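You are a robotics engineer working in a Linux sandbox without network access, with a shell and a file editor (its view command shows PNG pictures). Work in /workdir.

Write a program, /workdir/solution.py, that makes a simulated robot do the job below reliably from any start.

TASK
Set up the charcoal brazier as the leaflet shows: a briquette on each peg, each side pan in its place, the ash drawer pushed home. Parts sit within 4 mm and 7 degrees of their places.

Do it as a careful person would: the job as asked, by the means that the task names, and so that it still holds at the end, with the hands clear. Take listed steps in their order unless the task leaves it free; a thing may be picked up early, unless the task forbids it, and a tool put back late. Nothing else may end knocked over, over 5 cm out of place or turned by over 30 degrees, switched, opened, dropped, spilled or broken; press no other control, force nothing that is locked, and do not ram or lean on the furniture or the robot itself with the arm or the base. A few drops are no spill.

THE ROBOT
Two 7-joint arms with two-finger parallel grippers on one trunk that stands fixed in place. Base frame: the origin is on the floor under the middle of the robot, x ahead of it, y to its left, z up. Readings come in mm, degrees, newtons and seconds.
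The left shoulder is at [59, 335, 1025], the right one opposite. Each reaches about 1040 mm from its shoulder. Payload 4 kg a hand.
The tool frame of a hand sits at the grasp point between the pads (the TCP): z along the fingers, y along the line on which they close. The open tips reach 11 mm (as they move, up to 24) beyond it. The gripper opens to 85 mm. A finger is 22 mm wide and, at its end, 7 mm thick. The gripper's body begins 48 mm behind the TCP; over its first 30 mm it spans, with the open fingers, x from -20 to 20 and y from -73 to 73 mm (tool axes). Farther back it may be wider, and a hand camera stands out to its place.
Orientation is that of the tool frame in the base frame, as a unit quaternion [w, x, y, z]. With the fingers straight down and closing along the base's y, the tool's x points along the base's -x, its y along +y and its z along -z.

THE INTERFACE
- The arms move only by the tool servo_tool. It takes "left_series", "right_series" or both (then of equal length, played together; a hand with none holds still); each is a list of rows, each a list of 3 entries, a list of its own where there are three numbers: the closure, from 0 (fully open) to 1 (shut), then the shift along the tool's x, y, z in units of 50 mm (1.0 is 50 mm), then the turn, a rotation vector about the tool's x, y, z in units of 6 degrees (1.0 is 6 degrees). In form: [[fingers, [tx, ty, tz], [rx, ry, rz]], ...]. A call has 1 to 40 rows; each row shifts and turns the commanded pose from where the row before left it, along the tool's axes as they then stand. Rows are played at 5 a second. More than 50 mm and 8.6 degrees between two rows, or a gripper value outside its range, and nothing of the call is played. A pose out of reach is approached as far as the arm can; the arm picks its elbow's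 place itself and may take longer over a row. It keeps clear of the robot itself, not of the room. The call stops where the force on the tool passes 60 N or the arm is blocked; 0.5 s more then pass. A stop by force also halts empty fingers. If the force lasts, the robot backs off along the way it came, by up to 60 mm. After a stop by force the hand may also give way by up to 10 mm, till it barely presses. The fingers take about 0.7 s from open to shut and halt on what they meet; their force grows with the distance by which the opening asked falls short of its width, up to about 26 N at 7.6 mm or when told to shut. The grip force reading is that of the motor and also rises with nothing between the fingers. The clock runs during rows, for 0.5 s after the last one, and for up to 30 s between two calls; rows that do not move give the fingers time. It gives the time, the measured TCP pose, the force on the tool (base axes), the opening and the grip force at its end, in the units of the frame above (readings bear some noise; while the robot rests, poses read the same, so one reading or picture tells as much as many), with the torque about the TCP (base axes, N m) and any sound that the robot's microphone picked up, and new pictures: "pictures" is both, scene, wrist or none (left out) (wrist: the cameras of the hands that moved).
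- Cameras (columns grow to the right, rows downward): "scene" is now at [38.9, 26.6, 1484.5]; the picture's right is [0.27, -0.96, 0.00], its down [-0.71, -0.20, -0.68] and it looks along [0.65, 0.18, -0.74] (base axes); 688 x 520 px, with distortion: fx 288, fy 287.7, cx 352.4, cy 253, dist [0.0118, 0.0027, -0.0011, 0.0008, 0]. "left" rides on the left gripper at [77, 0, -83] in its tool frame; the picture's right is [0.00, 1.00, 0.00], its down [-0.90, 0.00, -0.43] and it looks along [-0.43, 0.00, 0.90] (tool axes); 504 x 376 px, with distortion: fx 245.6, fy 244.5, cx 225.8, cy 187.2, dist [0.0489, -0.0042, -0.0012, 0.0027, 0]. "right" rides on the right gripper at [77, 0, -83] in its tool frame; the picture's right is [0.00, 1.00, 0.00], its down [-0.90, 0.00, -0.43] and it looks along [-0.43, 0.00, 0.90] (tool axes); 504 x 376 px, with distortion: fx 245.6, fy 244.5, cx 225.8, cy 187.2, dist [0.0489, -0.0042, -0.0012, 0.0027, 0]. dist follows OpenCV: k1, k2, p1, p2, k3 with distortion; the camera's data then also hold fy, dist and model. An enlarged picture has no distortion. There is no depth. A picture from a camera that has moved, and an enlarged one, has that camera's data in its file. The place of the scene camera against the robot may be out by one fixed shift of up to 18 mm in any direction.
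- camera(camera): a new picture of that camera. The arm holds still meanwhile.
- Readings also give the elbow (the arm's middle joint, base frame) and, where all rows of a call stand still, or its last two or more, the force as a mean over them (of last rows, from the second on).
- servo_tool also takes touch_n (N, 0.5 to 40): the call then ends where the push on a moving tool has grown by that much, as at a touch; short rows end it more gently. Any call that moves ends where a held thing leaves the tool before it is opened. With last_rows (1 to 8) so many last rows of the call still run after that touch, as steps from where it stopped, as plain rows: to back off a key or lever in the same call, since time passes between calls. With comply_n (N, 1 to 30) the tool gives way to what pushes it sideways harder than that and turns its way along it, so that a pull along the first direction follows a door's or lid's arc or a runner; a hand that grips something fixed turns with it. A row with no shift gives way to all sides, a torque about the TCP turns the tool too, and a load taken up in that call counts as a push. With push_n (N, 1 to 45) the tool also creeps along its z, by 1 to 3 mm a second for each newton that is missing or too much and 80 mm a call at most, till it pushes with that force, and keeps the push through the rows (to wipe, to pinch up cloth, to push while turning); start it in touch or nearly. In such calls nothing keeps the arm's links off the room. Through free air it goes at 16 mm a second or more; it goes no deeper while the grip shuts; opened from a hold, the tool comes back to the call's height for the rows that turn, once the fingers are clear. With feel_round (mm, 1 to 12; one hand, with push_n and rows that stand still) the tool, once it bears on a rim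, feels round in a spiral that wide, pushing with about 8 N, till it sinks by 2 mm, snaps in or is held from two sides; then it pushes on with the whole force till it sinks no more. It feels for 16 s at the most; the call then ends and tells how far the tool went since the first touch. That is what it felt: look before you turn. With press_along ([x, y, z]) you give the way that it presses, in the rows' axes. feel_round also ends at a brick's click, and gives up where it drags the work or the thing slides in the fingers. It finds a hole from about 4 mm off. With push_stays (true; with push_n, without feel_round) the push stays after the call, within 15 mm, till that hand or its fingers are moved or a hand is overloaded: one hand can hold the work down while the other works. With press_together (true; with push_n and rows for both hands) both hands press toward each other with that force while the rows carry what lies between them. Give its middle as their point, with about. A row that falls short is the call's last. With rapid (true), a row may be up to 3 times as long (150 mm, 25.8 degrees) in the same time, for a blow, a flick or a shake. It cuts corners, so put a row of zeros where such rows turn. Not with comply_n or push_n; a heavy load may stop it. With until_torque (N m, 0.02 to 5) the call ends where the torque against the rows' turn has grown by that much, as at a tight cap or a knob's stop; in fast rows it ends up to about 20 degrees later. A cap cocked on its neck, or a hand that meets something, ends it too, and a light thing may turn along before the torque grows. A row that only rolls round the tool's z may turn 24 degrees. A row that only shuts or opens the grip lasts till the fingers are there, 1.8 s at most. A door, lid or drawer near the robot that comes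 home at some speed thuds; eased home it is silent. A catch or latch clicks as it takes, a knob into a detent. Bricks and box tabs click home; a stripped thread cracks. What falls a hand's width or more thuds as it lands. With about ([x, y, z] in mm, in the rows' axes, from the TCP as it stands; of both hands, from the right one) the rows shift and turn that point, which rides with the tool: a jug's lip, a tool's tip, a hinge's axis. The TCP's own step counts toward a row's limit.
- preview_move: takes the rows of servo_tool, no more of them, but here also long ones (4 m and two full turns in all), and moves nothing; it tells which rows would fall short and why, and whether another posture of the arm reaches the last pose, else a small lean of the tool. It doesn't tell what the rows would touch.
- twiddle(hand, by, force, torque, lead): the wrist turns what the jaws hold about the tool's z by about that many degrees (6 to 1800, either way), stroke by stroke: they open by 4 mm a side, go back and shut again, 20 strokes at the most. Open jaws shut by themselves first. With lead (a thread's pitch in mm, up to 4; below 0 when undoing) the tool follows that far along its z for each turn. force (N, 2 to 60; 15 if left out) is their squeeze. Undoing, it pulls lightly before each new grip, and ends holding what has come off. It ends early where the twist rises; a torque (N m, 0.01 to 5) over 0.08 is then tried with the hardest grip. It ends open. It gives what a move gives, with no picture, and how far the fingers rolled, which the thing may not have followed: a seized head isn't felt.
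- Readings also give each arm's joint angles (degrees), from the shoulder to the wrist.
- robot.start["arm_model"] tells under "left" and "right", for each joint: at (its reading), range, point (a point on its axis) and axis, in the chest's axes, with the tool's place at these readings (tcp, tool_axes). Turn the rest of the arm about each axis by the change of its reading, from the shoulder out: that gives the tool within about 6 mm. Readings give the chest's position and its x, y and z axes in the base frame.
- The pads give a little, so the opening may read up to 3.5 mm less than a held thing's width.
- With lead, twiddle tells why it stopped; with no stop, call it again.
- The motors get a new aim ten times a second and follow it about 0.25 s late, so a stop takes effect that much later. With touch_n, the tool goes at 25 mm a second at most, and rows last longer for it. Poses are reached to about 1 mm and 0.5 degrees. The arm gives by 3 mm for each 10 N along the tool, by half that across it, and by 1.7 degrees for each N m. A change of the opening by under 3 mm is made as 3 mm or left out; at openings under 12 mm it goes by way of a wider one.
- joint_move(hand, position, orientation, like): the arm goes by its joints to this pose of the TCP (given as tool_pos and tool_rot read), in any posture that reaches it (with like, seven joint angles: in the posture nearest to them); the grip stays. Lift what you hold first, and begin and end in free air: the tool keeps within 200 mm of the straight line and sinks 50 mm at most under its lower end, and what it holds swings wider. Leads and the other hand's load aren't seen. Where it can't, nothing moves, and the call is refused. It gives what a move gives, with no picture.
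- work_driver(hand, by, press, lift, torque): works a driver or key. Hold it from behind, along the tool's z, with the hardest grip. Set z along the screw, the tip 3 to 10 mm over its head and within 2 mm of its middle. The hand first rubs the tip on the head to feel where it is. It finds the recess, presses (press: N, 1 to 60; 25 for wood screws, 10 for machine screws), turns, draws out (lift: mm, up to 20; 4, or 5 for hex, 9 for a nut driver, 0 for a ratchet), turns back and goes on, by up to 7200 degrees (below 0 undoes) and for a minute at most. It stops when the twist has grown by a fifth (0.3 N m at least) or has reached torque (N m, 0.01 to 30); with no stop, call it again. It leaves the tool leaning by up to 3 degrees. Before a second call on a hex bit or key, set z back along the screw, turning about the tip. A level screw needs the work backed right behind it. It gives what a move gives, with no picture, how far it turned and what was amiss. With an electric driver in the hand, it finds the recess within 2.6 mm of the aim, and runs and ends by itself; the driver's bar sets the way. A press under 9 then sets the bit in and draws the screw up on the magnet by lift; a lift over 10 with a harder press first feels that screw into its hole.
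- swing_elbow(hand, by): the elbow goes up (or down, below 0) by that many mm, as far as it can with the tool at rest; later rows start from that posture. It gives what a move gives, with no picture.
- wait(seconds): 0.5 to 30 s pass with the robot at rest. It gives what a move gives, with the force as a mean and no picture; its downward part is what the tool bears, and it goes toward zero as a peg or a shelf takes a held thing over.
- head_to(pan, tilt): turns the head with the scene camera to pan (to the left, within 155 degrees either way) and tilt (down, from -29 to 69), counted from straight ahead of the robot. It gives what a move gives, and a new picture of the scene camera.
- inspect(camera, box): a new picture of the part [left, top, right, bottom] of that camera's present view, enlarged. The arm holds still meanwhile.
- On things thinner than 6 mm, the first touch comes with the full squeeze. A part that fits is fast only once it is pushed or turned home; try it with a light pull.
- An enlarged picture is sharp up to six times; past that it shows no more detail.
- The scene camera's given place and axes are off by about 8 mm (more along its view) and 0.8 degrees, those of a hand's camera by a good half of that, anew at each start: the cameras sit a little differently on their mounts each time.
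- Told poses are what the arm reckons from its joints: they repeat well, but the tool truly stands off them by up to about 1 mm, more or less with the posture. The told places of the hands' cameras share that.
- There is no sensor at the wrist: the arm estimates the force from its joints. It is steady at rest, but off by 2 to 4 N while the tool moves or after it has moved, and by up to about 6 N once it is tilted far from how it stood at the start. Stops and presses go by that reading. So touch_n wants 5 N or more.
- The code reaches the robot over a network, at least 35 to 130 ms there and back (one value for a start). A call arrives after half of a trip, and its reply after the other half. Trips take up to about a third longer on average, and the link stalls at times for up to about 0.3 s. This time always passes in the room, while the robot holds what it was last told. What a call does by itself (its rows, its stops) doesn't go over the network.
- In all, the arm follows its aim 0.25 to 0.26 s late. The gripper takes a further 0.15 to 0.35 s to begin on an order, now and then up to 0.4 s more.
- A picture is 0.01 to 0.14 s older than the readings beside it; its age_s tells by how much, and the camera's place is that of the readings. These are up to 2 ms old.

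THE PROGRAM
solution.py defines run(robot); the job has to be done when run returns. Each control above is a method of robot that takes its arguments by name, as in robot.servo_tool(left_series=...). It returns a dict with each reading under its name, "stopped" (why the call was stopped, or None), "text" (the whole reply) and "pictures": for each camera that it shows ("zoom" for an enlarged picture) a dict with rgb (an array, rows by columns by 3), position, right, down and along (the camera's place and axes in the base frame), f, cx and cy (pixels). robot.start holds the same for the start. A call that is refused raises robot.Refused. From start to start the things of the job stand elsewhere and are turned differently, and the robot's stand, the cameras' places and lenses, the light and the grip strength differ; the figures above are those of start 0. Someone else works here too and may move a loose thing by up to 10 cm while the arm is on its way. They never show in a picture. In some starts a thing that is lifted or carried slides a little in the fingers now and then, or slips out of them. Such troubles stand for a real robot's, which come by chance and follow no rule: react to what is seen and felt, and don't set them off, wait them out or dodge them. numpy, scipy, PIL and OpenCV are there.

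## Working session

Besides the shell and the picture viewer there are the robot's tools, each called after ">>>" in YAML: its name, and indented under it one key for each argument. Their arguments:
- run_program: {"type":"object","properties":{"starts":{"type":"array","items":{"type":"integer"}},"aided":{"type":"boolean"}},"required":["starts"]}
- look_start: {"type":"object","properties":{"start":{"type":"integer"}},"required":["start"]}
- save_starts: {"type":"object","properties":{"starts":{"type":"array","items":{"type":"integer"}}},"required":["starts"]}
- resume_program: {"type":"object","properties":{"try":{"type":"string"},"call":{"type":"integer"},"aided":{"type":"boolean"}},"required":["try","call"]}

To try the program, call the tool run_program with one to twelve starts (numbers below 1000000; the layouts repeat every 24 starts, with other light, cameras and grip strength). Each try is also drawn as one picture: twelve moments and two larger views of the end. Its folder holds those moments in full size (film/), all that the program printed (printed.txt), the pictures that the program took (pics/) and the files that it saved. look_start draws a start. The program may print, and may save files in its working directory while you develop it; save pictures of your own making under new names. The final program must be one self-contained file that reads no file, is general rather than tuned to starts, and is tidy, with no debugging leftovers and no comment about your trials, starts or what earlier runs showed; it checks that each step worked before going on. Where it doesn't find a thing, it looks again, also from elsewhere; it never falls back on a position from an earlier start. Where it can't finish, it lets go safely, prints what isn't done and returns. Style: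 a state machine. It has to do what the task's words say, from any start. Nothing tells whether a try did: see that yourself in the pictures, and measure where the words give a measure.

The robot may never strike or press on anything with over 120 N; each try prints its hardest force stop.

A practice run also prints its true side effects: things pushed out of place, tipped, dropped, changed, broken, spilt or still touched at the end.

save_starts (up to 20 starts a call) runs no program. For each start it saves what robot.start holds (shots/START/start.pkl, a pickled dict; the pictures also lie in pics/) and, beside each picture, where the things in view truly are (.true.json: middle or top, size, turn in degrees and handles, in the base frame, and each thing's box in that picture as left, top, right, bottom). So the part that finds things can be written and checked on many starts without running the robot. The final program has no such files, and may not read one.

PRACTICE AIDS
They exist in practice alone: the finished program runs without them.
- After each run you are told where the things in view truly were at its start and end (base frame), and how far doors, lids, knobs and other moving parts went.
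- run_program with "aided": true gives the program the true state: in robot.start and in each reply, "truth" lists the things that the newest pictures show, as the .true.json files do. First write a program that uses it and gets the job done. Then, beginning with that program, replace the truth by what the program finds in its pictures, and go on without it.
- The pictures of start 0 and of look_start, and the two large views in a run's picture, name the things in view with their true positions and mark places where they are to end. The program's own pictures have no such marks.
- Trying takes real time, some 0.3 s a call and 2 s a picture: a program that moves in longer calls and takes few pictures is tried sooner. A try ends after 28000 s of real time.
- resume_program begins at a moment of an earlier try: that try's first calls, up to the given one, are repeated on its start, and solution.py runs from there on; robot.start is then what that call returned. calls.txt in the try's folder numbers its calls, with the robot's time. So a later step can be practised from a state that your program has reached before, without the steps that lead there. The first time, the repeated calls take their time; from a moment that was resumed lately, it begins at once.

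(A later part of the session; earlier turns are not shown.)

View /workdir/m0.png

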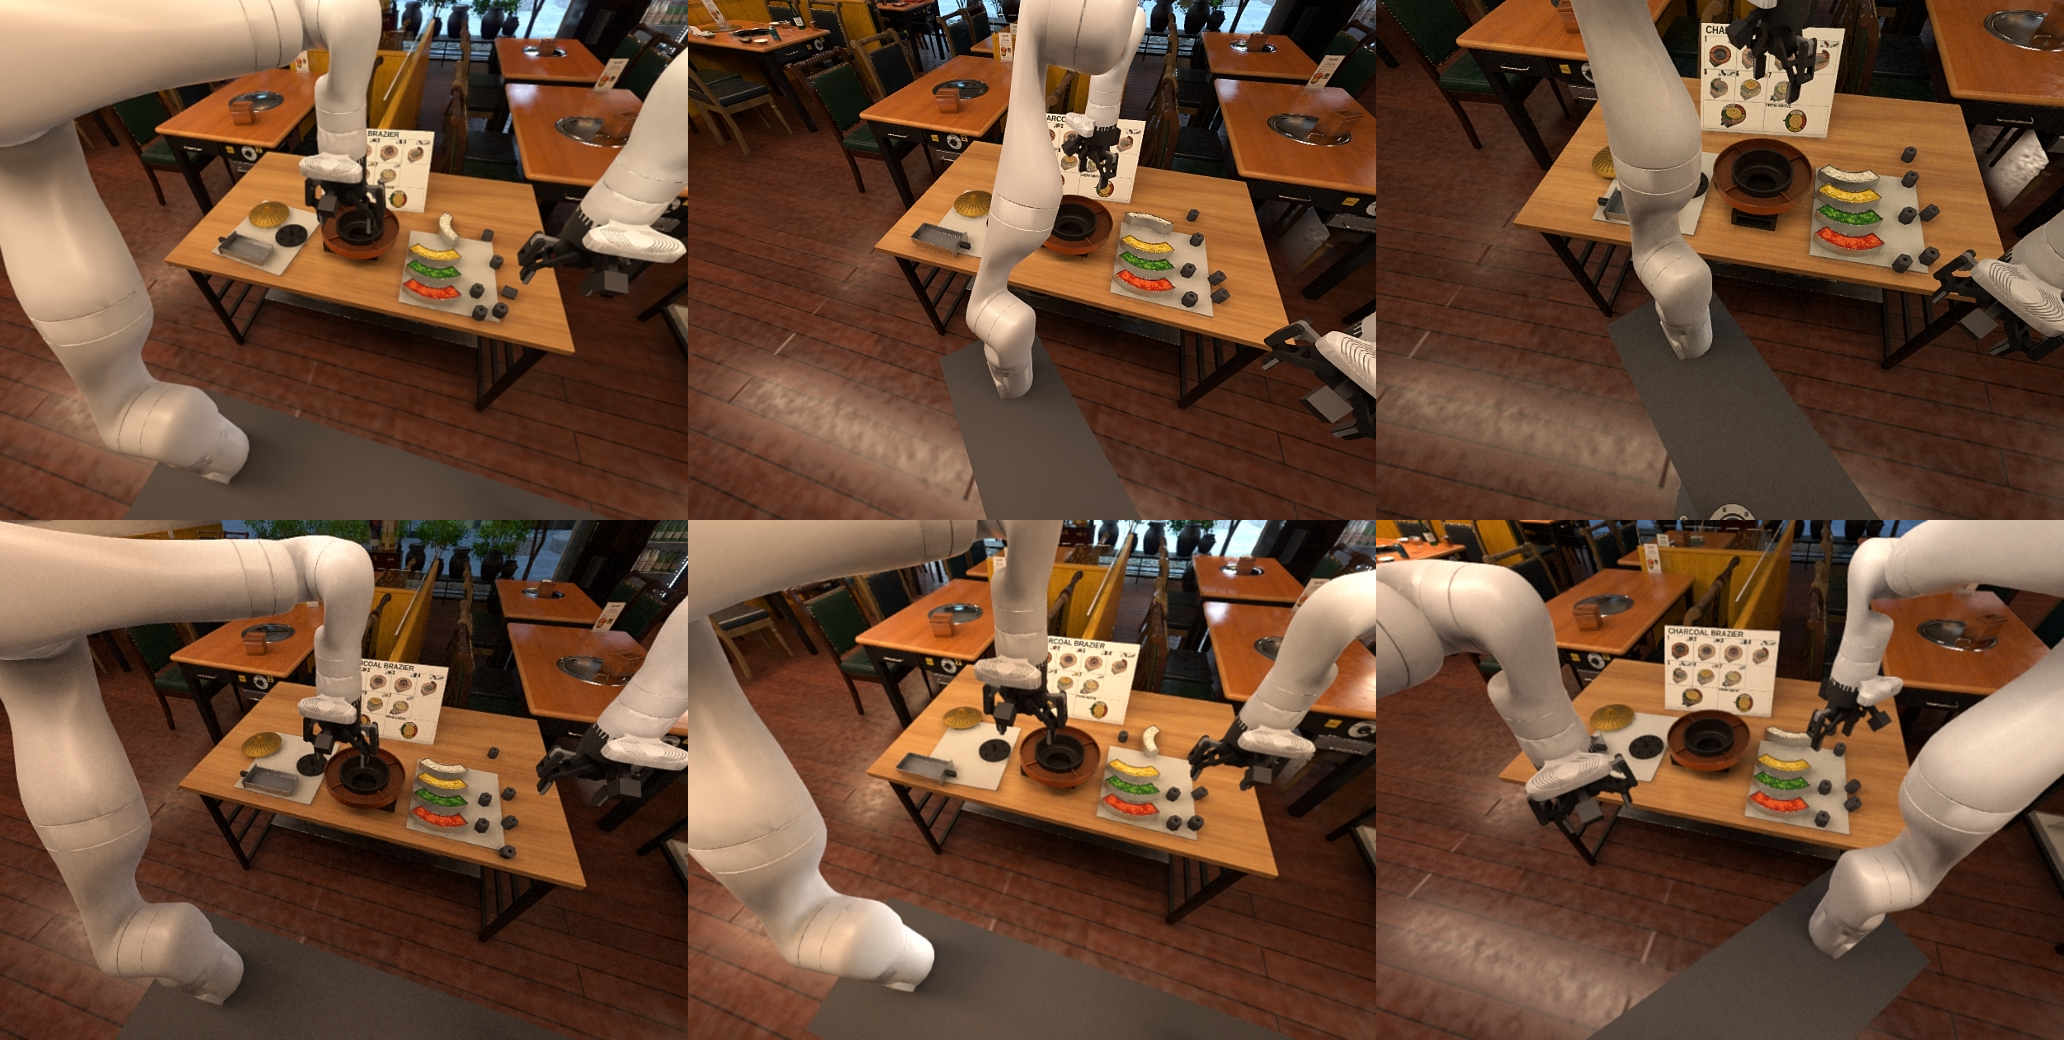

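```bash
cd /workdir; cat > dump.py <<'E'
import json,glob,pickle,sys,numpy as np
def things(s):
    seen={}
    for c in ['scene','left','right']:
        for t in json.load(open(f'shots/{s}/pics/000_{c}.true.json'))['things']:
            seen[(t['name'],tuple(t['centre']))]=t
    return [t for k,t in sorted(seen.items())]
if __name__=='__main__':
  for s in range(24):
    d=pickle.load(open(f'shots/{s}/start.pkl','rb'))
    T=things(s)
    o=f'{s:2d} pan{d["head pan, tilt"][0]:.0f} '
    for t in T:
        n=t['name']
        k={'ash drawer':'D','charcoal brazier':'B','domed grill plate':'P','fire grate':'G','charcoal brazier leaflet':'L'}.get(n)
        if k: o+=f"{k}({t['centre'][0]:.0f},{t['centre'][1]:.0f},y{t['yaw']:.0f}"+(f",t{t['tilt']}" if t['tilt'] else '')+") "
    print(o)
    print('     pans',[(t['name'][:3],int(t['centre'][0]),int(t['centre'][1]),int(t['yaw']),t['tilt']) for t in T if 'side pan' in t['name'] and (t['tilt'] or t['name'][:3] in ('gar',))],'briq tilts',[t['tilt'] for t in T if 'briq' in t['name']], 'npans',sum('side pan' in t['name'] for t in T))
E
python3 dump.py
```

```text
 0 pan16 D(607,598,y-98) B(737,207,y-90) P(807,599,y-98) G(717,464,y-98) 
     pans [('gar', 879, -89, -168, 5)] briq tilts [0, 0, 0, 90, 0, 16] npans 4
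 1 pan62 D(37,856,y131) B(429,662,y-46) L(651,934,y-39) P(203,1005,y-45) G(256,851,y-45) 
     pans [('gar', 718, 592, 129, 16)] briq tilts [0, 0, 16, 17, 0, 0] npans 4
 2 pan56 D(115,731,y-45) B(437,582,y44) P(159,950,y-52,t5) G(289,736,y-45) 
     pans [('gar', 677, 480, -45, 0)] briq tilts [0, 0, 0, 16, 0, 0] npans 4
 3 pan16 D(593,500,y-90) B(650,163,y90) P(773,624,y45,t6) G(720,382,y-90) 
     pans [('gar', 818, -90, -90, 0)] briq tilts [20, 0, 18, 0, 0, 0] npans 4
 4 pan16 D(560,586,y89) B(691,157,y-93) P(866,612,y-105,t6) G(719,408,y-86) 
     pans [('gar', 923, -143, 177, 3)] briq tilts [0, 0, 0, 20, 0, 0] npans 4
 5 pan-32 D(940,-9,y45,t4) B(667,-371,y-133) P(1047,-154,y-133) G(823,-203,y-118) 
     pans [('gar', 590, -643, -139, 10)] briq tilts [26, 0, 19, 0, 0, 0] npans 4
 6 pan12 D(577,521,y-91) B(718,160,y-90) P(783,614,y61) G(702,401,y-91) 
     pans [('gar', 885, -120, 11, 5)] briq tilts [22, 0, 17, 0, 0, 0] npans 4
 7 pan-32 D(732,-107,y44) B(637,-414,y-138) P(1002,-110,y50,t5) G(817,-235,y77) 
     pans [('gar', 515, -642, -135, 0)] briq tilts [18, 0, 0, 0, 0, 0] npans 4
 8 pan10 D(593,500,y-90) B(677,164,y-86) P(810,627,y123,t5) G(720,382,y-90) 
     pans [('gar', 929, -199, -17, 3)] briq tilts [19, 0, 0, 0, 0, 0] npans 4
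 9 pan53 D(24,937,y-56) B(371,736,y-44) P(164,1161,y-54) G(195,909,y-56) 
     pans [('gar', 607, 621, -45, 0)] briq tilts [0, 0, 0, 19, 0, 0] npans 4
10 pan-29 D(849,18,y-145) B(636,-402,y-138) P(973,-157,y-129) G(826,-226,y-129) 
     pans [('gar', 500, -665, -140, 0)] briq tilts [14, 0, 0, 0, 0, 0] npans 4
11 pan11 D(564,489,y-101) B(715,160,y-95) P(786,602,y-176) G(721,411,y-88) 
     pans [('gar', 821, -96, -87, 0)] briq tilts [0, 0, 0, 0, 0, 20] npans 4
12 pan-36 D(832,-88,y-140) B(663,-439,y-135) P(980,-223,y-140) G(822,-261,y-140) 
     pans [('gar', 550, -677, -135, 0)] briq tilts [0, 17, 0, 0, 0, 0] npans 4
13 pan56 D(22,891,y-51) B(414,704,y-45) P(104,1045,y-143) G(195,879,y-51) 
     pans [('gar', 650, 577, -48, 0)] briq tilts [0, 24, 0, 0, 0, 0] npans 4
14 pan54 D(61,799,y-42) B(408,621,y-44) P(109,985,y-17) G(234,814,y-42) 
     pans [('gar', 788, 543, -129, 3)] briq tilts [23, 0, 0, 0, 0, 0] npans 4
15 pan9 D(617,550,y-99) B(704,167,y-92) P(817,546,y-99) G(724,413,y-99) 
     pans [('gar', 877, -90, 82, 12)] briq tilts [29, 0, 0, 0, 0, 0] npans 4
16 pan-38 D(820,-82,y-135) B(676,-444,y-133) P(1039,-205,y-42) G(826,-256,y-135) 
     pans [('gar', 581, -749, -63, 5)] briq tilts [23, 0, 0, 0, 0] npans 4
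17 pan-26 D(871,-67,y-143) B(653,-423,y-137) P(1012,-209,y-143) G(853,-240,y-143) 
     pans [('gar', 550, -687, -134, 0)] briq tilts [0, 0, 0, 0, 0, 0] npans 4
18 pan54 D(-10,829,y138) B(405,618,y-46) P(119,978,y124) G(231,774,y-49) 
     pans [('gar', 642, 515, -45, 0), ('kim', 363, 384, 132, 11)] briq tilts [0, 0, 0, 0, 0, 0] npans 4
19 pan44 D(66,773,y-44) B(408,640,y-44) L(644,906,y-33) P(189,1031,y175) G(239,783,y-44) 
     pans [('gar', 642, 515, -45, 0)] briq tilts [90, 17, 0, 90, 22, 0] npans 4
20 pan-31 D(838,-65,y-138) B(664,-442,y-134) P(989,-137,y-134) G(834,-238,y-138) 
     pans [('gar', 550, -677, -135, 0)] briq tilts [20, 0, 0, 0, 0, 0] npans 4
21 pan-31 D(823,-99,y-133) B(655,-425,y-137) P(1040,-188,y115) G(835,-272,y-133) 
     pans [('gar', 588, -743, -149, 8)] briq tilts [18, 0, 23, 0, 20, 0] npans 4
22 pan48 D(91,858,y-47) B(423,650,y-48) L(710,910,y-39) P(225,1081,y129) G(264,858,y-47) 
     pans [('gar', 733, 600, -25, 7)] briq tilts [0, 0, 0, 0, 17, 0] npans 4
23 pan13 D(591,537,y-98) B(722,165,y-87) P(791,538,y-98) G(701,403,y-98) 
     pans [('gar', 896, -126, 80, 8)] briq tilts [0, 0, 0, 15, 0, 19] npans 4
```

>>> look_start:
  start: 2

```text
t: 0.0
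left_tool_pos: [375.3, 502.2, 1138.0]
left_tool_rot: [0.0, 0.0, 1.0, 0.0]
left_ft_force: [0.1, -0.3, 0.4]
left_ft_torque: [0.03, -0.05, -0.02]
left_finger_gap: 85.3
left_grip_force: 0.1
left_joint angles: [-5.2, 6.0, 27.2, 83.8, -2.7, 90.9, -147.7]
left_elbow: [106.0, 340.1, 1443.0]
right_tool_pos: [374.4, 33.1, 1007.8]
right_tool_rot: [0.0, -0.001, 1.0, 0.0]
right_ft_force: [0.2, 0.0, 0.0]
right_ft_torque: [0.01, 0.04, -0.01]
right_finger_gap: 85.3
right_grip_force: 0.0
right_joint angles: [46.9, 25.3, -3.2, 81.1, 1.4, 73.7, 129.9]
right_elbow: [187.0, -203.0, 1405.0]
chest position: [-0.1, 0.0, 1024.9]
chest axes: [[1.0, 0.0004, 0.0], [-0.0004, 1.0, 0.0], [0.0, 0.0, 1.0]]
head pan, tilt: [55.7, 55.8]
pictures: runs/003_start2/pics/000_scene.png, runs/003_start2/pics/000_right.png, runs/003_start2/pics/000_left.png
```

View /workdir/runs/003_start2/pics/000_scene.png

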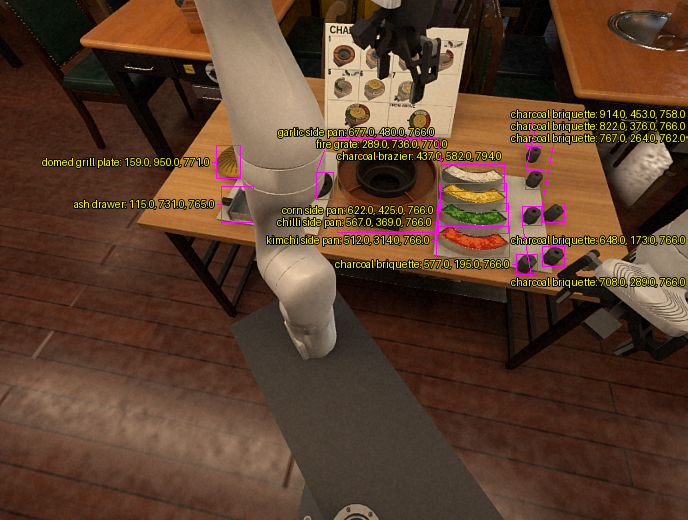

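```bash
cd /workdir; cat > solution.py <<'E'
import numpy as np
from PIL import Image
def run(robot):
    r=robot.start
    print(r.keys())
    print(r.get('truth'))
    r=robot.inspect(camera='scene',box=[270,90,420,220])
    r=robot.inspect(camera='scene',box=[285,100,345,150])
    r=robot.inspect(camera='scene',box=[335,100,395,150])
    r=robot.inspect(camera='scene',box=[285,150,395,220])
    r=robot.inspect(camera='scene',box=[280,180,395,270])
    print({k:(v if k!='rgb' else v.shape) for k,v in r['pictures']['zoom'].items()})
    print(r['text'])
    r=robot.inspect(camera='scene',box=[380,190,500,320])
E
```

```text
(no output)
```

>>> run_program:
  starts: [5]
  aided: true

```text
start 5: the program ran to its end; ended at 1 s after 6 calls; force stops 0; side effects: none; picture: runs/004_start5/film.png
truly, at the start (base frame, mm): charcoal brazier middle [667.0, -371.0, 794.0], turned -133.0 degrees; ash drawer middle [940.0, -9.0, 765.0], turned 45.0 degrees; fire grate middle [823.0, -203.0, 770.0], turned -118.0 degrees; charcoal briquette middle [275.0, -503.0, 766.0], turned 13.0 degrees; charcoal briquette middle [267.0, -615.0, 764.0], turned -43.0 degrees; charcoal briquette middle [353.0, -589.0, 766.0], turned -112.0 degrees; charcoal briquette middle [313.0, -665.0, 763.0], turned 63.0 degrees; charcoal briquette middle [448.0, -747.0, 766.0], turned -43.0 degrees; charcoal briquette middle [546.0, -806.0, 758.0], turned -47.0 degrees; corn side pan middle [487.0, -537.0, 766.0], turned -134.0 degrees; kimchi side pan middle [375.0, -429.0, 766.0], turned -134.0 degrees; garlic side pan middle [590.0, -643.0, 764.0], turned -139.0 degrees; chilli side pan middle [431.0, -483.0, 766.0], turned -134.0 degrees; domed grill plate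 middle [1047.0, -154.0, 772.0], turned -133.0 degrees; pan board middle [426.0, -554.0, 744.0], turned -134.0 degrees
truly, at the end (base frame, mm): charcoal brazier middle [667.0, -371.0, 794.0], turned -133.0 degrees; ash drawer middle [940.0, -9.0, 765.0], turned 45.0 degrees; fire grate middle [823.0, -203.0, 770.0], turned -118.0 degrees; charcoal briquette middle [275.0, -503.0, 766.0], turned 13.0 degrees; charcoal briquette middle [267.0, -615.0, 764.0], turned -43.0 degrees; charcoal briquette middle [353.0, -589.0, 766.0], turned -112.0 degrees; charcoal briquette middle [313.0, -665.0, 763.0], turned 63.0 degrees; charcoal briquette middle [448.0, -747.0, 766.0], turned -43.0 degrees; charcoal briquette middle [546.0, -806.0, 758.0], turned -47.0 degrees; corn side pan middle [487.0, -537.0, 766.0], turned -134.0 degrees; kimchi side pan middle [375.0, -429.0, 766.0], turned -134.0 degrees; garlic side pan middle [590.0, -643.0, 764.0], turned -139.0 degrees; chilli side pan middle [431.0, -483.0, 766.0], turned -134.0 degrees; domed grill plate middle [1047.0, -154.0, 772.0], turned -133.0 degrees; pan board middle [426.0, -554.0, 744.0], turned -134.0 degrees
l brazier', 'centre': [667.0, -371.0, 794.0], 'size': [263.0, 263.0, 108.0], 'yaw': -133.0, 'tilt': 0, 'foot_top_z': [740.0, 848.0]}, {'name': 'ash drawer', 'centre': [940.0, -9.0, 765.0], 'size': [208.0, 96.0, 35.0], 'yaw': 45.0, 'tilt': 4, 'foot_top_z': [740.0, 791.0]}, {'name': 'fire grate', 'centre': [823.0, -203.0, 770.0], 'size': [120.0, 120.0, 44.0], 'yaw': -118.0, 'tilt': 0, 'foot_top_z': [748.0, 792.0]}, {'name': 'charcoal briquette', 'centre': [275.0, -503.0, 766.0], 'size': [32.0, 37.0, 36.0], 'yaw': 13.0, 'tilt': 0, 'foot_top_z': [748.0, 784.0]}, {'name': 'charcoal briquette', 'centre':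 [267.0, -615.0, 764.0], 'size': [32.0, 37.0, 36.0], 'yaw': -43.0, 'tilt': 26, 'foot_top_z': [740.0, 788.0]}, {'name': 'charcoal briquette', 'centre': [353.0, -589.0, 766.0], 'size': [32.0, 37.0, 36.0], 'yaw': -112.0, 'tilt': 0, 'foot_top_z': [748.0, 784.0]}, {'name': 'charcoal briquette', 'centre': [313.0, -665.0, 763.0], 'size': [32.0, 37.0, 36.0], 'yaw': 63.0, 'tilt': 19, 'foot_top_z': [739.0, 786.0]}, {'name': 'charcoal briquette', 'centre': [448.0, -747.0, 766.0], 'size': [32.0, 37.0, 36.0], 'yaw': -43.0, 'tilt': 0, 'foot_top_z': [748.0, 784.0]}, {'name': 'charcoal briquette', 'centre': [546.0, -806.0, 758.0], 'size': [32.0, 37.0, 36.0], 'yaw': -47.0, 'tilt': 0, 'foot_top_z': [740.0, 776.0]}, {'name': 'corn side pan', 'centre': [487.0, -537.0, 766.0], 'size': [173.0, 64.0, 36.0], 'yaw': -134.0, 'tilt': 0, 'foot_top_z': [748.0, 784.0]}, {'name': 'kimchi side pan', 'centre': [375.0, -429.0, 766.0], 'size': [173.0, 64.0, 36.0], 'yaw': -134.0, 'tilt': 0, 'foot_top_z': [748.0, 784.0]}, {'name': 'garlic side pan', 'centre': [590.0, -643.0, 764.0], 'size': [173.0, 64.0, 36.0], 'yaw': -139.0, 'tilt': 10, 'foot_top_z': [739.0, 788.0]}, {'name': 'chilli side pan', 'centre': [431.0, -483.0, 766.0], 'size': [173.0, 64.0, 36.0], 'yaw': -134.0, 'tilt': 0, 'foot_top_z': [748.0, 784.0]}, {'name': 'domed grill plate', 'centre': [1047.0, -154.0, 772.0], 'size': [162.0, 162.0, 49.0], 'yaw': -133.0, 'tilt': 0, 'foot_top_z': [748.0, 797.0]}, {'name': 'pan board', 'centre': [426.0, -554.0, 744.0], 'size': [290.0, 330.0, 8.0], 'yaw': -134.0, 'tilt': 0, 'foot_top_z': [740.0, 748.0]}]
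{'position': array([  27.4,  -51.3, 1483.5]), 'right': array([-0.5237, -0.8519,  0.    ]), 'down': array([-0.6328,  0.389 , -0.6695]), 'along': array([ 0.5704, -0.3506, -0.7428]), 'f': 1716.6, 'cx': 429.4, 'cy': 418.4, 'age_s': 0.046, 'rgb': (516, 688, 3)}
5.74 times; it has an f, cx and cy of its own
```

```bash
cd /workdir; ls runs/004_start5 runs/004_start5/pics; cat runs/004_start5/calls.txt
```

```text
runs/004_start5:
calls.txt
film
film.png
pics
printed.txt
solution.py

runs/004_start5/pics:
000_left.json
000_left.png
000_right.json
000_right.png
000_scene.json
000_scene.png
001_zoom.json
001_zoom.png
002_zoom.json
002_zoom.png
003_zoom.json
003_zoom.png
004_zoom.json
004_zoom.png
005_zoom.json
005_zoom.png
006_zoom.json
006_zoom.png
1 0.1 s inspect
2 0.2 s inspect
3 0.4 s inspect
4 0.6 s inspect
5 0.7 s inspect
6 0.9 s inspect
```

View /workdir/runs/004_start5/film.png

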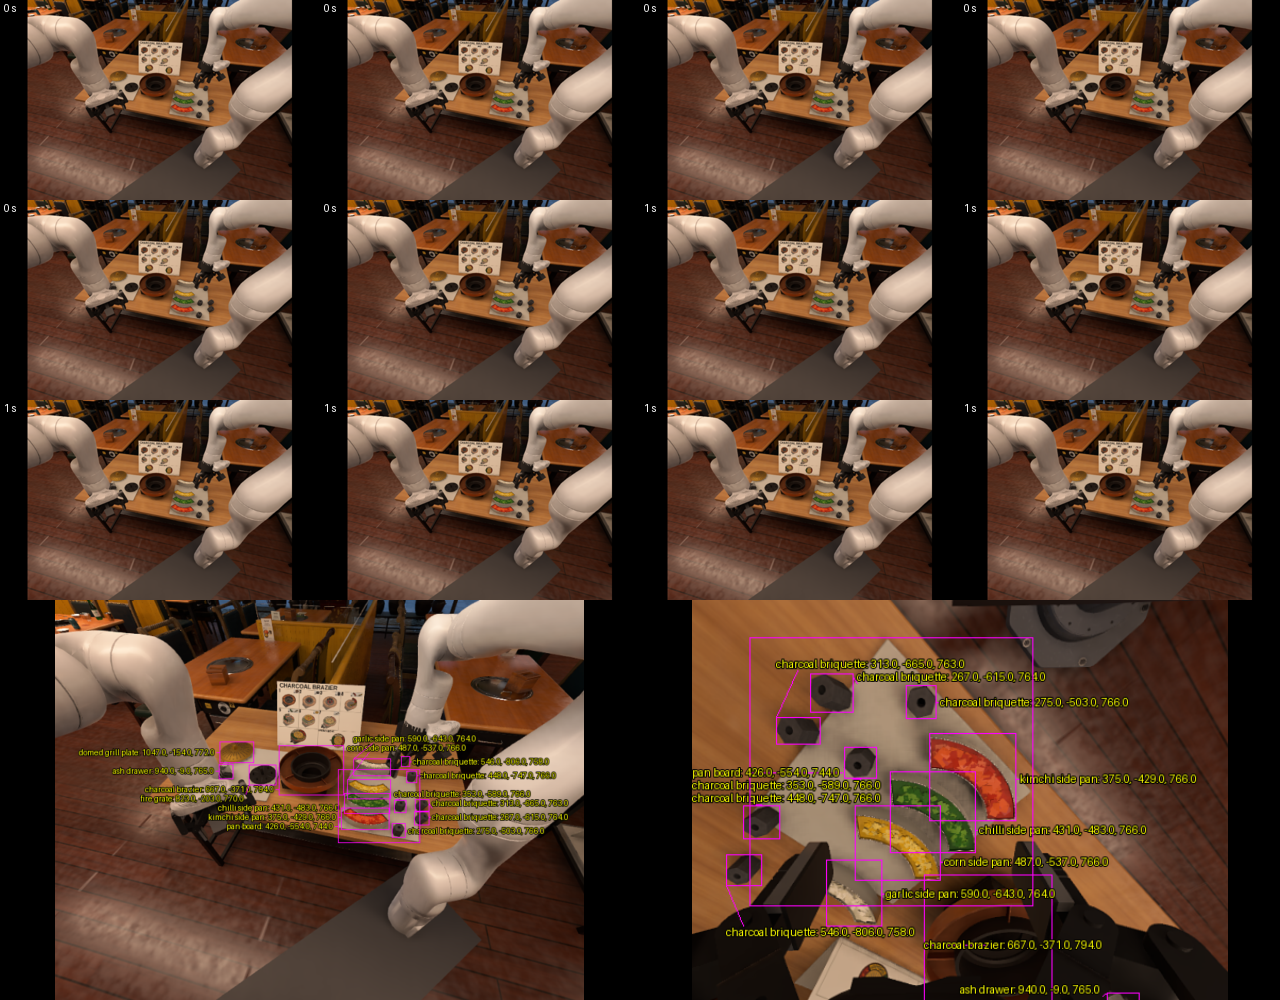

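View /workdir/runs/004_start5/pics/001_zoom.png

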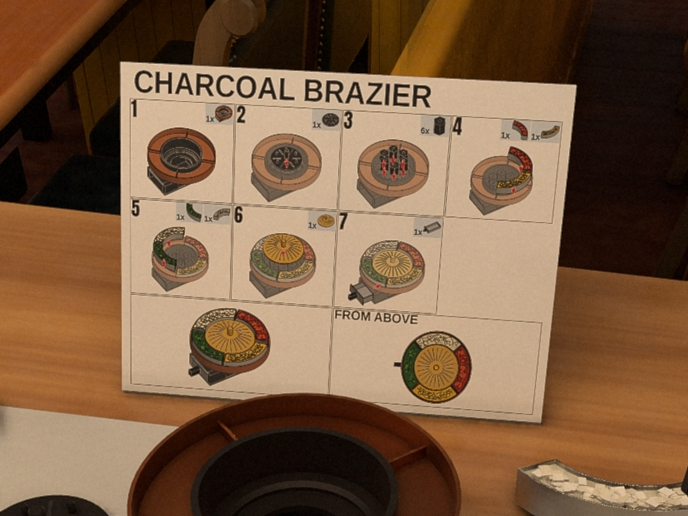

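View /workdir/runs/004_start5/pics/005_zoom.png

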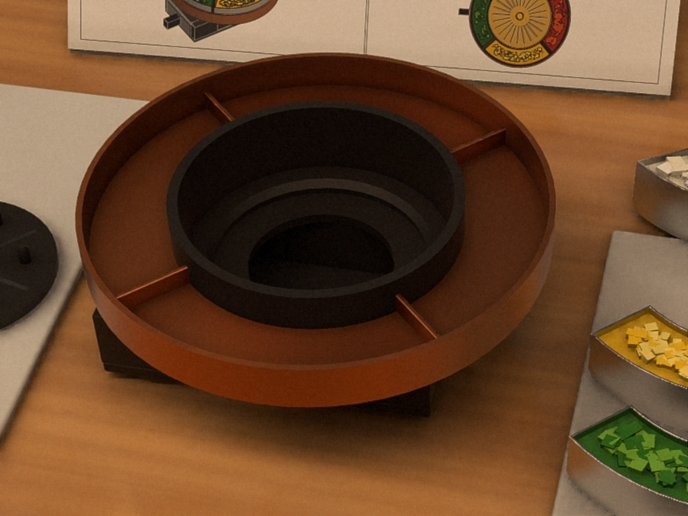

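View /workdir/runs/004_start5/pics/002_zoom.png

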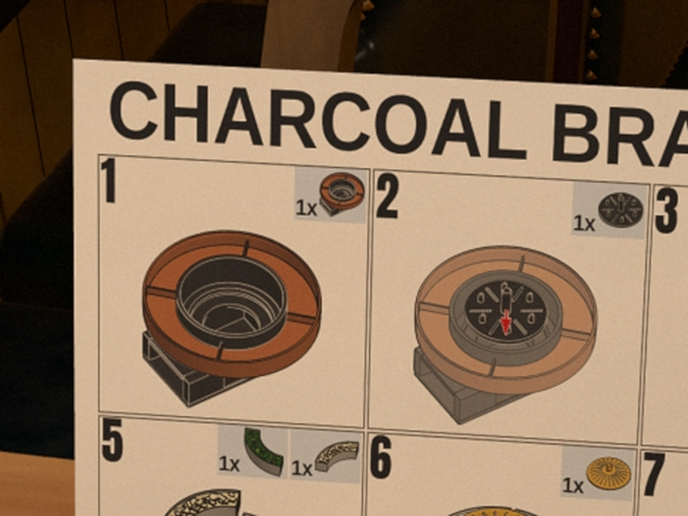

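```bash
cd /workdir; python3 -c "
from PIL import Image
import pickle,numpy as np,json
from dump import things
im=Image.new('RGB',(330*6,280*4))
for s in range(24):
    d=pickle.load(open(f'shots/{s}/start.pkl','rb'));p=d['pictures']['scene']
    B=[t for t in things(s) if t['name']=='charcoal brazier'][0]
    v=np.array(B['centre'])-p['position']
    u=p['cx']+p['f']*v@p['right']/(v@p['along']);w=p['cy']+p['f']*v@p['down']/(v@p['along'])
    c=Image.fromarray(p['rgb']).crop((int(u-70),int(w-125),int(u+95),int(w+15+0))).resize((330,280),Image.LANCZOS)
    im.paste(c,(330*(s%6),280*(s//6)))
im.save('m.png')
"
```

```text
(no output)
```

View /workdir/m.png

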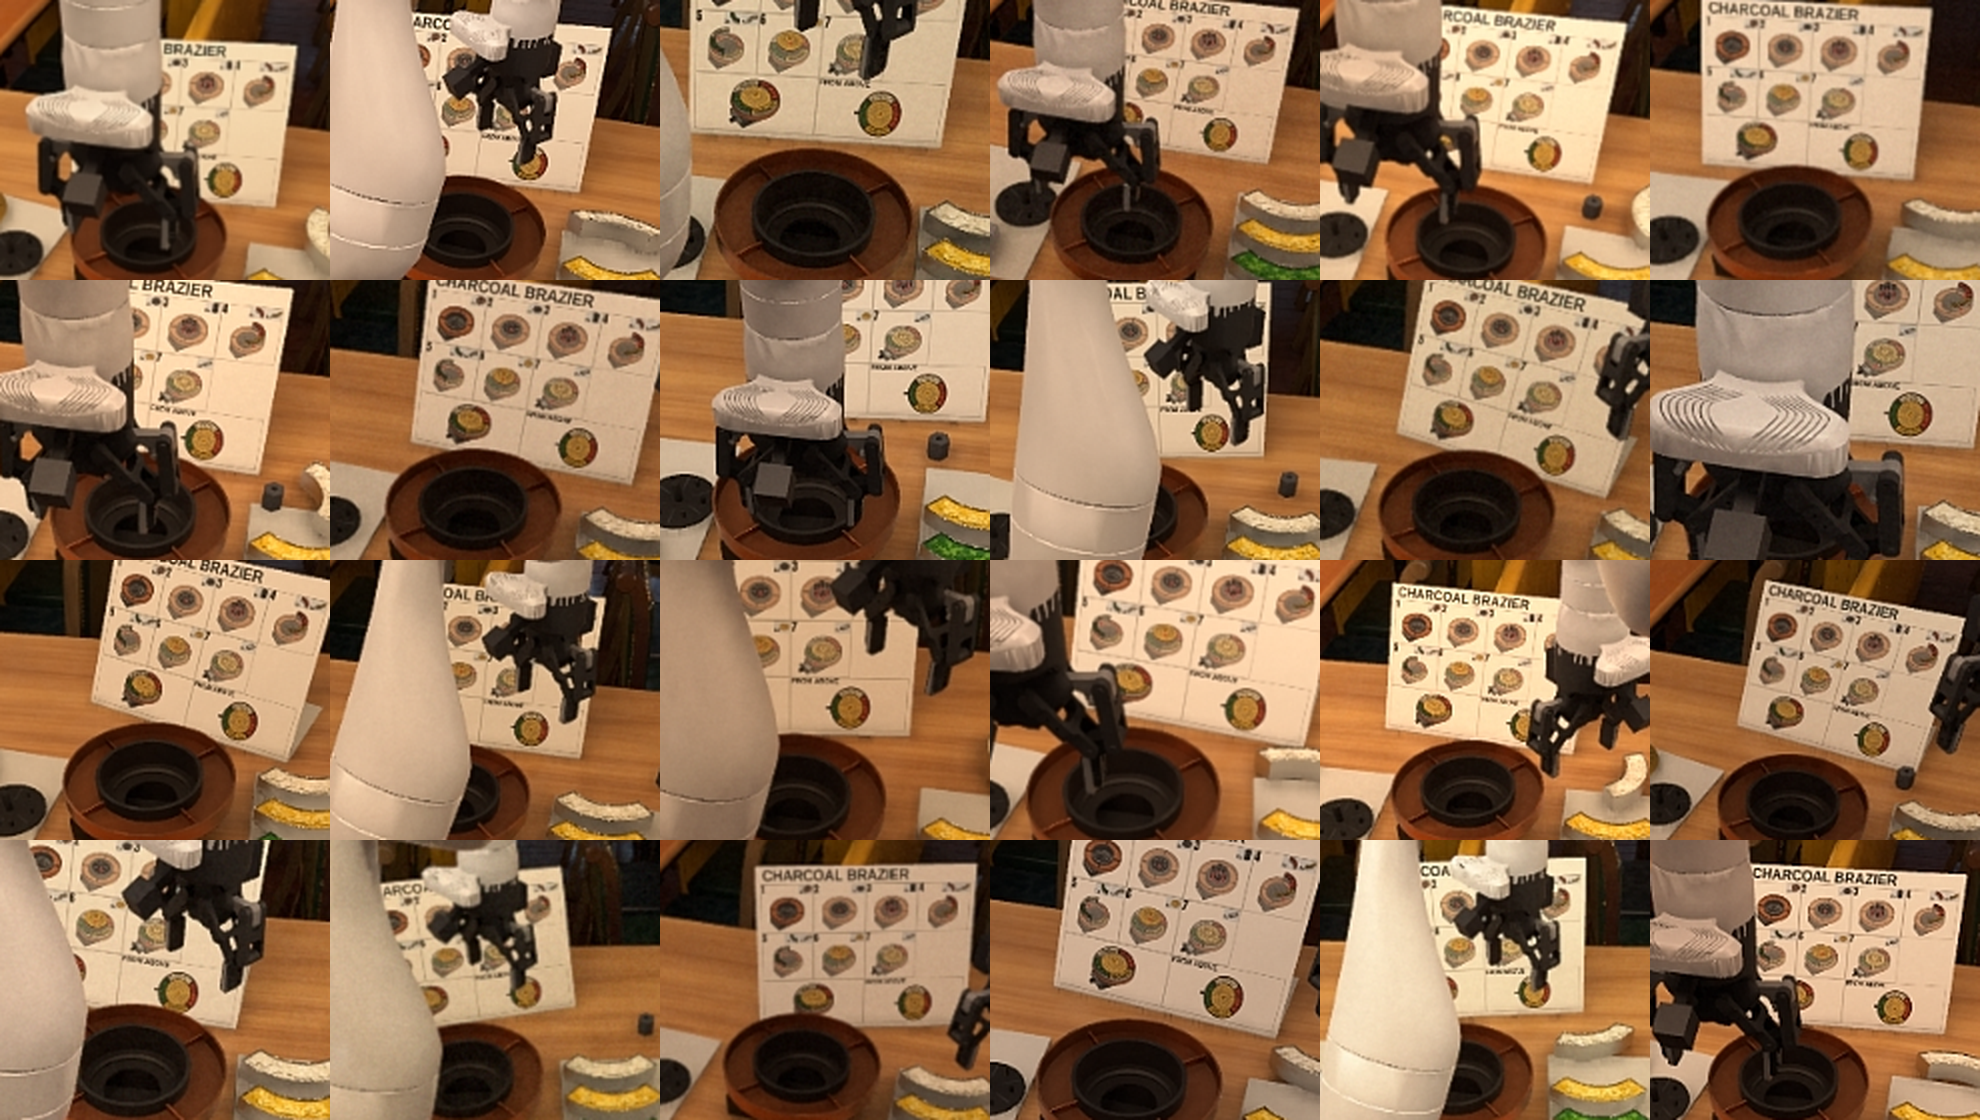

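```bash
mkdir -p /workdir/src /workdir/exp; cd /workdir
cat > exp/base.py <<'E'
import numpy as np, cv2, pickle
from scipy.spatial.transform import Rotation as Rot
def unit(v): v=np.asarray(v,float); return v/np.linalg.norm(v)
def frame(R,p):
    T=np.eye(4);T[:3,:3]=R;T[:3,3]=p;return T
def rv(v): return Rot.from_rotvec(np.radians(v)).as_matrix()
def quat(R): q=Rot.from_matrix(R).as_quat(); return [float(q[3]),float(q[0]),float(q[1]),float(q[2])]
def tool(r,h):
    q=r[h+'_tool_rot']; return frame(Rot.from_quat([q[1],q[2],q[3],q[0]]).as_matrix(),r[h+'_tool_pos'])
def down(yaw,tilt=0,tdir=None):
    "tool x (camera side) toward azimuth yaw; fingers lean by tilt toward azimuth tdir"
    if tdir is None: tdir=yaw
    R=rv([0,0,yaw])@np.diag([1.,-1,-1])
    a=np.radians(tdir)
    return rv(tilt*np.array([np.sin(a),-np.cos(a),0]))@R
CAMP=np.array([77.,0,-83]); CAMD=unit([-0.43,0,0.903])
def lookpose(R,target,dist):
    return frame(R,np.array(target)-R@CAMD*dist-R@CAMP)
class X:
    def __init__(s,robot):
        s.robot=robot; s.r=robot.start; s.log=[]; s.grip={'left':0.,'right':0.}
    def note(s,r,tag=''):
        if 'left_tool_pos' in r: s.r=r
        for c,p in (r.get('pictures') or {}).items():
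            s.log.append(dict(tag=tag,cam=c,pic=p,left=tool(s.r,'left'),right=tool(s.r,'right'),gap=(s.r['left_finger_gap'],s.r['right_finger_gap'])))
        return r
    def jm(s,h,T,like=None):
        kw={} if like is None else dict(like=[float(x) for x in like])
        try:
            r=s.note(s.robot.joint_move(hand=h,position=[float(x) for x in T[:3,3]],orientation=quat(T[:3,:3]),**kw))
            print('jm',h,T[:3,3].round(),r['t'],r['stopped'],r[h+'_joint angles'],(tool(r,h)[:3,3]-T[:3,3]).round(1))
            return True
        except s.robot.Refused as e:
            print('refused',h,T[:3,3].round(),e); return False
    def rows(s,h,T,step=40,ang=8):
        A=tool(s.r,h); w=Rot.from_matrix(A[:3,:3].T@T[:3,:3]).as_rotvec(degrees=True); d=T[:3,3]-A[:3,3]
        n=int(max(1,np.ceil(np.linalg.norm(d)/step),np.ceil(np.linalg.norm(w)/ang)))
        out=[];R=A[:3,:3]
        for i in range(n):
            out.append([s.grip[h],(R.T@d/n/50).tolist(),(w/n/6).tolist()]); R=R@rv(w/n)
        return out
    def go(s,h,T,step=40,ang=8,**kw):
        r=s.note(s.robot.servo_tool(**{h+'_series':s.rows(h,T,step,ang)},**kw))
        print('go',h,T[:3,3].round(),r['t'],r['stopped'],r[h+'_joint angles'],(tool(r,h)[:3,3]-T[:3,3]).round(1),r[h+'_ft_force'],r[h+'_finger_gap'])
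        return r
    def fingers(s,h,g):
        s.grip[h]=float(g)
        r=s.note(s.robot.servo_tool(**{h+'_series':[[float(g),[0,0,0],[0,0,0]]]*2}))
        print('grip',h,g,r['t'],r[h+'_finger_gap'],r[h+'_grip_force'])
        return r
    def pic(s,c,tag=''): return s.note(s.robot.camera(camera=c),tag)['pictures'][c]
    def zoom(s,c,box,tag=''):
        r=s.note(s.robot.inspect(camera=c,box=[int(b) for b in box]),tag); s.log[-1]['src']=c; return r['pictures']['zoom']
    def save(s): pickle.dump(s.log,open('log.pkl','wb'))
E
cat > exp/e1.py <<'E'
def run(robot):
    x=X(robot)
    G=[721,411,760];B=[715,160,820];P=[786,602,770];D=[564,489,760]
    def view(h,tg,yaw,tilt,dist,tag,tdir=0,z=2.0):
        T=lookpose(down(yaw,tilt,tdir),tg,dist)
        if x.jm(h,T):
            p=x.pic(h,tag)
            w,hh=252/z,188/z
            x.zoom(h,[p['cx']-w,p['cy']-hh,p['cx']+w,p['cy']+hh],tag)
    x.jm('left',frame(down(90),[450,400,1100]))
    view('left',G,0,25,250,'grate top',z=2.5)
    view('left',G,90,20,250,'grate',z=2.5)
    view('left',G,180,15,280,'grate',z=2.5)
    view('left',P,20,25,300,'plate top',tdir=20)
    view('left',P,180,20,330,'plate',tdir=20)
    view('left',D,0,25,300,'drawer top',z=1.6)
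    view('left',D,180,10,300,'drawer',z=1.6)
    view('left',D,90,15,300,'drawer',tdir=-90,z=1.6)
    view('left',D,-90,15,300,'drawer',tdir=90,z=1.6)
    view('left',B,0,25,330,'brazier top',z=1.3)
    view('left',B,180,15,350,'brazier',z=1.3)
    view('left',B,90,30,380,'brazier slot',tdir=-90,z=1.3)
    view('left',[715,250,780],90,50,350,'brazier slot',tdir=-90,z=1.6)
    x.jm('left',frame(down(90),[400,550,1100]))
    K=[587,-108,770];Q=[660,-250,770]
    x.jm('right',frame(down(90),[450,-250,1100]))
    view('right',K,0,25,250,'pan top',z=1.6)
    view('right',K,180,25,280,'pan',z=1.6)
    view('right',K,-90,15,280,'pan',tdir=90,z=1.6)
    view('right',Q,0,25,220,'briq top',z=2)
    view('right',Q,180,15,240,'briq',z=2)
    view('right',[720,-100,770],0,25,300,'pans',z=1.3)
    print(x.r['text'])
    print(robot.preview_move(right_series=[[0,[0,0,-2],[0,0,0]],[0,[10,0,0],[0,0,0]]]))
    x.save()
E
cat exp/base.py exp/e1.py > solution.py
```

```text
(no output)
```

>>> run_program:
  starts: [11]

```text
start 11: the program ran to its end; ended at 147 s after 59 calls; force stops 0; side effects: none; picture: runs/005_start11/film.png
truly, at the start (base frame, mm): charcoal brazier middle [715.0, 160.0, 794.0], turned -95.0 degrees; ash drawer middle [564.0, 489.0, 765.0], turned -101.0 degrees; fire grate middle [721.0, 411.0, 770.0], turned -88.0 degrees; charcoal briquette middle [559.0, -253.0, 766.0], turned -160.0 degrees; charcoal briquette middle [637.0, -280.0, 766.0], turned -76.0 degrees; charcoal briquette middle [660.0, -228.0, 766.0], turned -92.0 degrees; charcoal briquette middle [716.0, -278.0, 766.0], turned 93.0 degrees; charcoal briquette middle [791.0, -243.0, 766.0], turned 135.0 degrees; charcoal briquette middle [805.0, -308.0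, 763.0], turned 18.0 degrees; corn side pan middle [743.0, -100.0, 766.0], turned -87.0 degrees; kimchi side pan middle [587.0, -108.0, 766.0], turned -87.0 degrees; garlic side pan middle [821.0, -96.0, 766.0], turned -87.0 degrees; chilli side pan middle [665.0, -104.0, 766.0], turned -87.0 degrees; domed grill plate middle [786.0, 602.0, 772.0], turned -176.0 degrees
truly, at the end (base frame, mm): charcoal brazier middle [715.0, 160.0, 794.0], turned -95.0 degrees; ash drawer middle [564.0, 489.0, 765.0], turned -101.0 degrees; fire grate middle [721.0, 411.0, 770.0], turned -88.0 degrees; charcoal briquette middle [559.0, -253.0, 766.0], turned -160.0 degrees; charcoal briquette middle [637.0, -280.0, 766.0], turned -76.0 degrees; charcoal briquette middle [660.0, -228.0, 766.0], turned -92.0 degrees; charcoal briquette middle [716.0, -278.0, 766.0], turned 93.0 degrees; charcoal briquette middle [791.0, -243.0, 766.0], turned 135.0 degrees; charcoal briquette middle [805.0, -308.0, 763.0], turned 18.0 degrees; corn side pan middle [743.0, -100.0, 766.0], turned -87.0 degrees; kimchi side pan middle [587.0, -108.0, 766.0], turned -87.0 degrees; garlic side pan middle [821.0, -96.0, 766.0], turned -87.0 degrees; chilli side pan middle [665.0, -104.0, 766.0], turned -87.0 degrees; domed grill plate middle [786.0, 602.0, 772.0], turned -176.0 degrees; pan board middle [714.0, -156.0, 744.0], turned -87.0 degrees
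 0.  -0.3]
jm left [564. 588. 928.] 62.1 None [-45.8, 49.4, -27.8, 59.1, 7.3, 81.9, -65.9] [-0.4 -0.2 -0.4]
jm left [564. 390. 928.] 69.8 None [-16.6, 36.9, -31.5, 85.0, 35.7, 69.4, 65.2] [ 0.  -0.1 -0.4]
jm left [ 683.  160. 1042.] 74.8 None [34.1, 31.6, 27.0, 72.0, -10.2, 55.0, -9.4] [-0.3 -0.3  0.2]
jm left [ 584.  160. 1026.] 83.1 None [-9.0, 32.6, -50.8, 80.1, 35.7, 68.0, 134.9] [ 0.3 -0.4 -0.2]
jm left [ 715.  365. 1002.] 95.2 None [-19.5, 62.7, -22.2, 19.8, -10.1, 103.5, -83.8] [0.  0.4 0. ]
refused left [715. 476. 873.] it found no way there; nothing moved
jm left [ 400.  550. 1100.] 99.3 None [-30.5, 12.6, 3.4, 82.1, -0.8, 85.4, -55.9] [-0.2 -0.1  0.2]
jm right [ 450. -250. 1100.] 103.6 None [-3.3, 12.6, -18.7, 82.9, 3.8, 85.0, 74.9] [ 0.  -0.2 -0.2]
jm right [ 554. -108.  912.] 108.3 None [64.5, 33.1, 49.2, 105.6, -28.5, 30.4, -3.2] [ 0.1  0.2 -0.1]
jm right [ 476. -108.  906.] 114.7 None [24.9, 22.0, -16.8, 116.3, 46.6, 30.9, 102.4] [-0.  -0.1  0.4]
jm right [ 587. -194.  923.] 124.7 None [23.9, 38.5, 31.3, 81.4, -36.5, 69.2, -73.6] [ 0.2  0.1 -0.3]
jm right [ 627. -250.  882.] 128.6 None [11.5, 31.5, 1.9, 103.0, 8.8, 21.3, -17.6] [ 0.1 -0.1  0.4]
jm right [ 600. -250.  892.] 137.3 None [-21.3, 42.2, -51.5, 95.3, 49.7, 50.5, 131.0] [-0.2 -0.3 -0.2]
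jm right [ 688. -100.  962.] 146.0 None [34.7, 37.8, 18.0, 75.0, -2.1, 45.3, -21.1] [-0.5 -0.2  0.2]
t: 146.0
left_tool_pos: [400.0, 550.0, 1100.1]
left_tool_rot: [0.0, 0.709, 0.705, -0.001]
left_ft_force: [-2.1, -1.8, -0.6]
left_ft_torque: [0.25, -0.3, 0.01]
left_finger_gap: 85.3
left_grip_force: 0.1
left_joint angles: [-30.5, 12.6, 3.5, 82.1, -0.8, 85.5, -55.8]
left_elbow: [136.9, 380.9, 1435.1]
right_tool_pos: [687.2, -100.2, 962.4]
right_tool_rot: [0.001, 0.976, 0.003, 0.216]
right_ft_force: [0.9, -1.2, 1.7]
right_ft_torque: [0.1, 0.18, 0.0]
right_finger_gap: 85.3
right_grip_force: 0.1
right_joint angles: [34.7, 37.8, 18.0, 75.0, -2.1, 45.3, -21.1]
right_elbow: [276.1, -186.9, 1356.1]
chest position: [-0.0, -0.0, 1024.9]
chest axes: [[1.0, 0.0, 0.0], [0.0, 1.0, 0.0], [0.0, 0.0, 1.0]]
head pan, tilt: [11.4, 46.8]
{'stopped': None, 'text': 'right hand would fall short: row 2 (row 2: joint 4 at its end (1 is at the shoulder); short by 348.0 mm and 0.0 degrees; no clear posture reaches the last pose from here)', 'right hand would fall short': 'row 2 (row 2: joint 4 at its end (1 is at the shoulder); short by 348.0 mm and 0.0 degrees; no clear posture reaches the last pose from here)', 'pictures': {}}
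```

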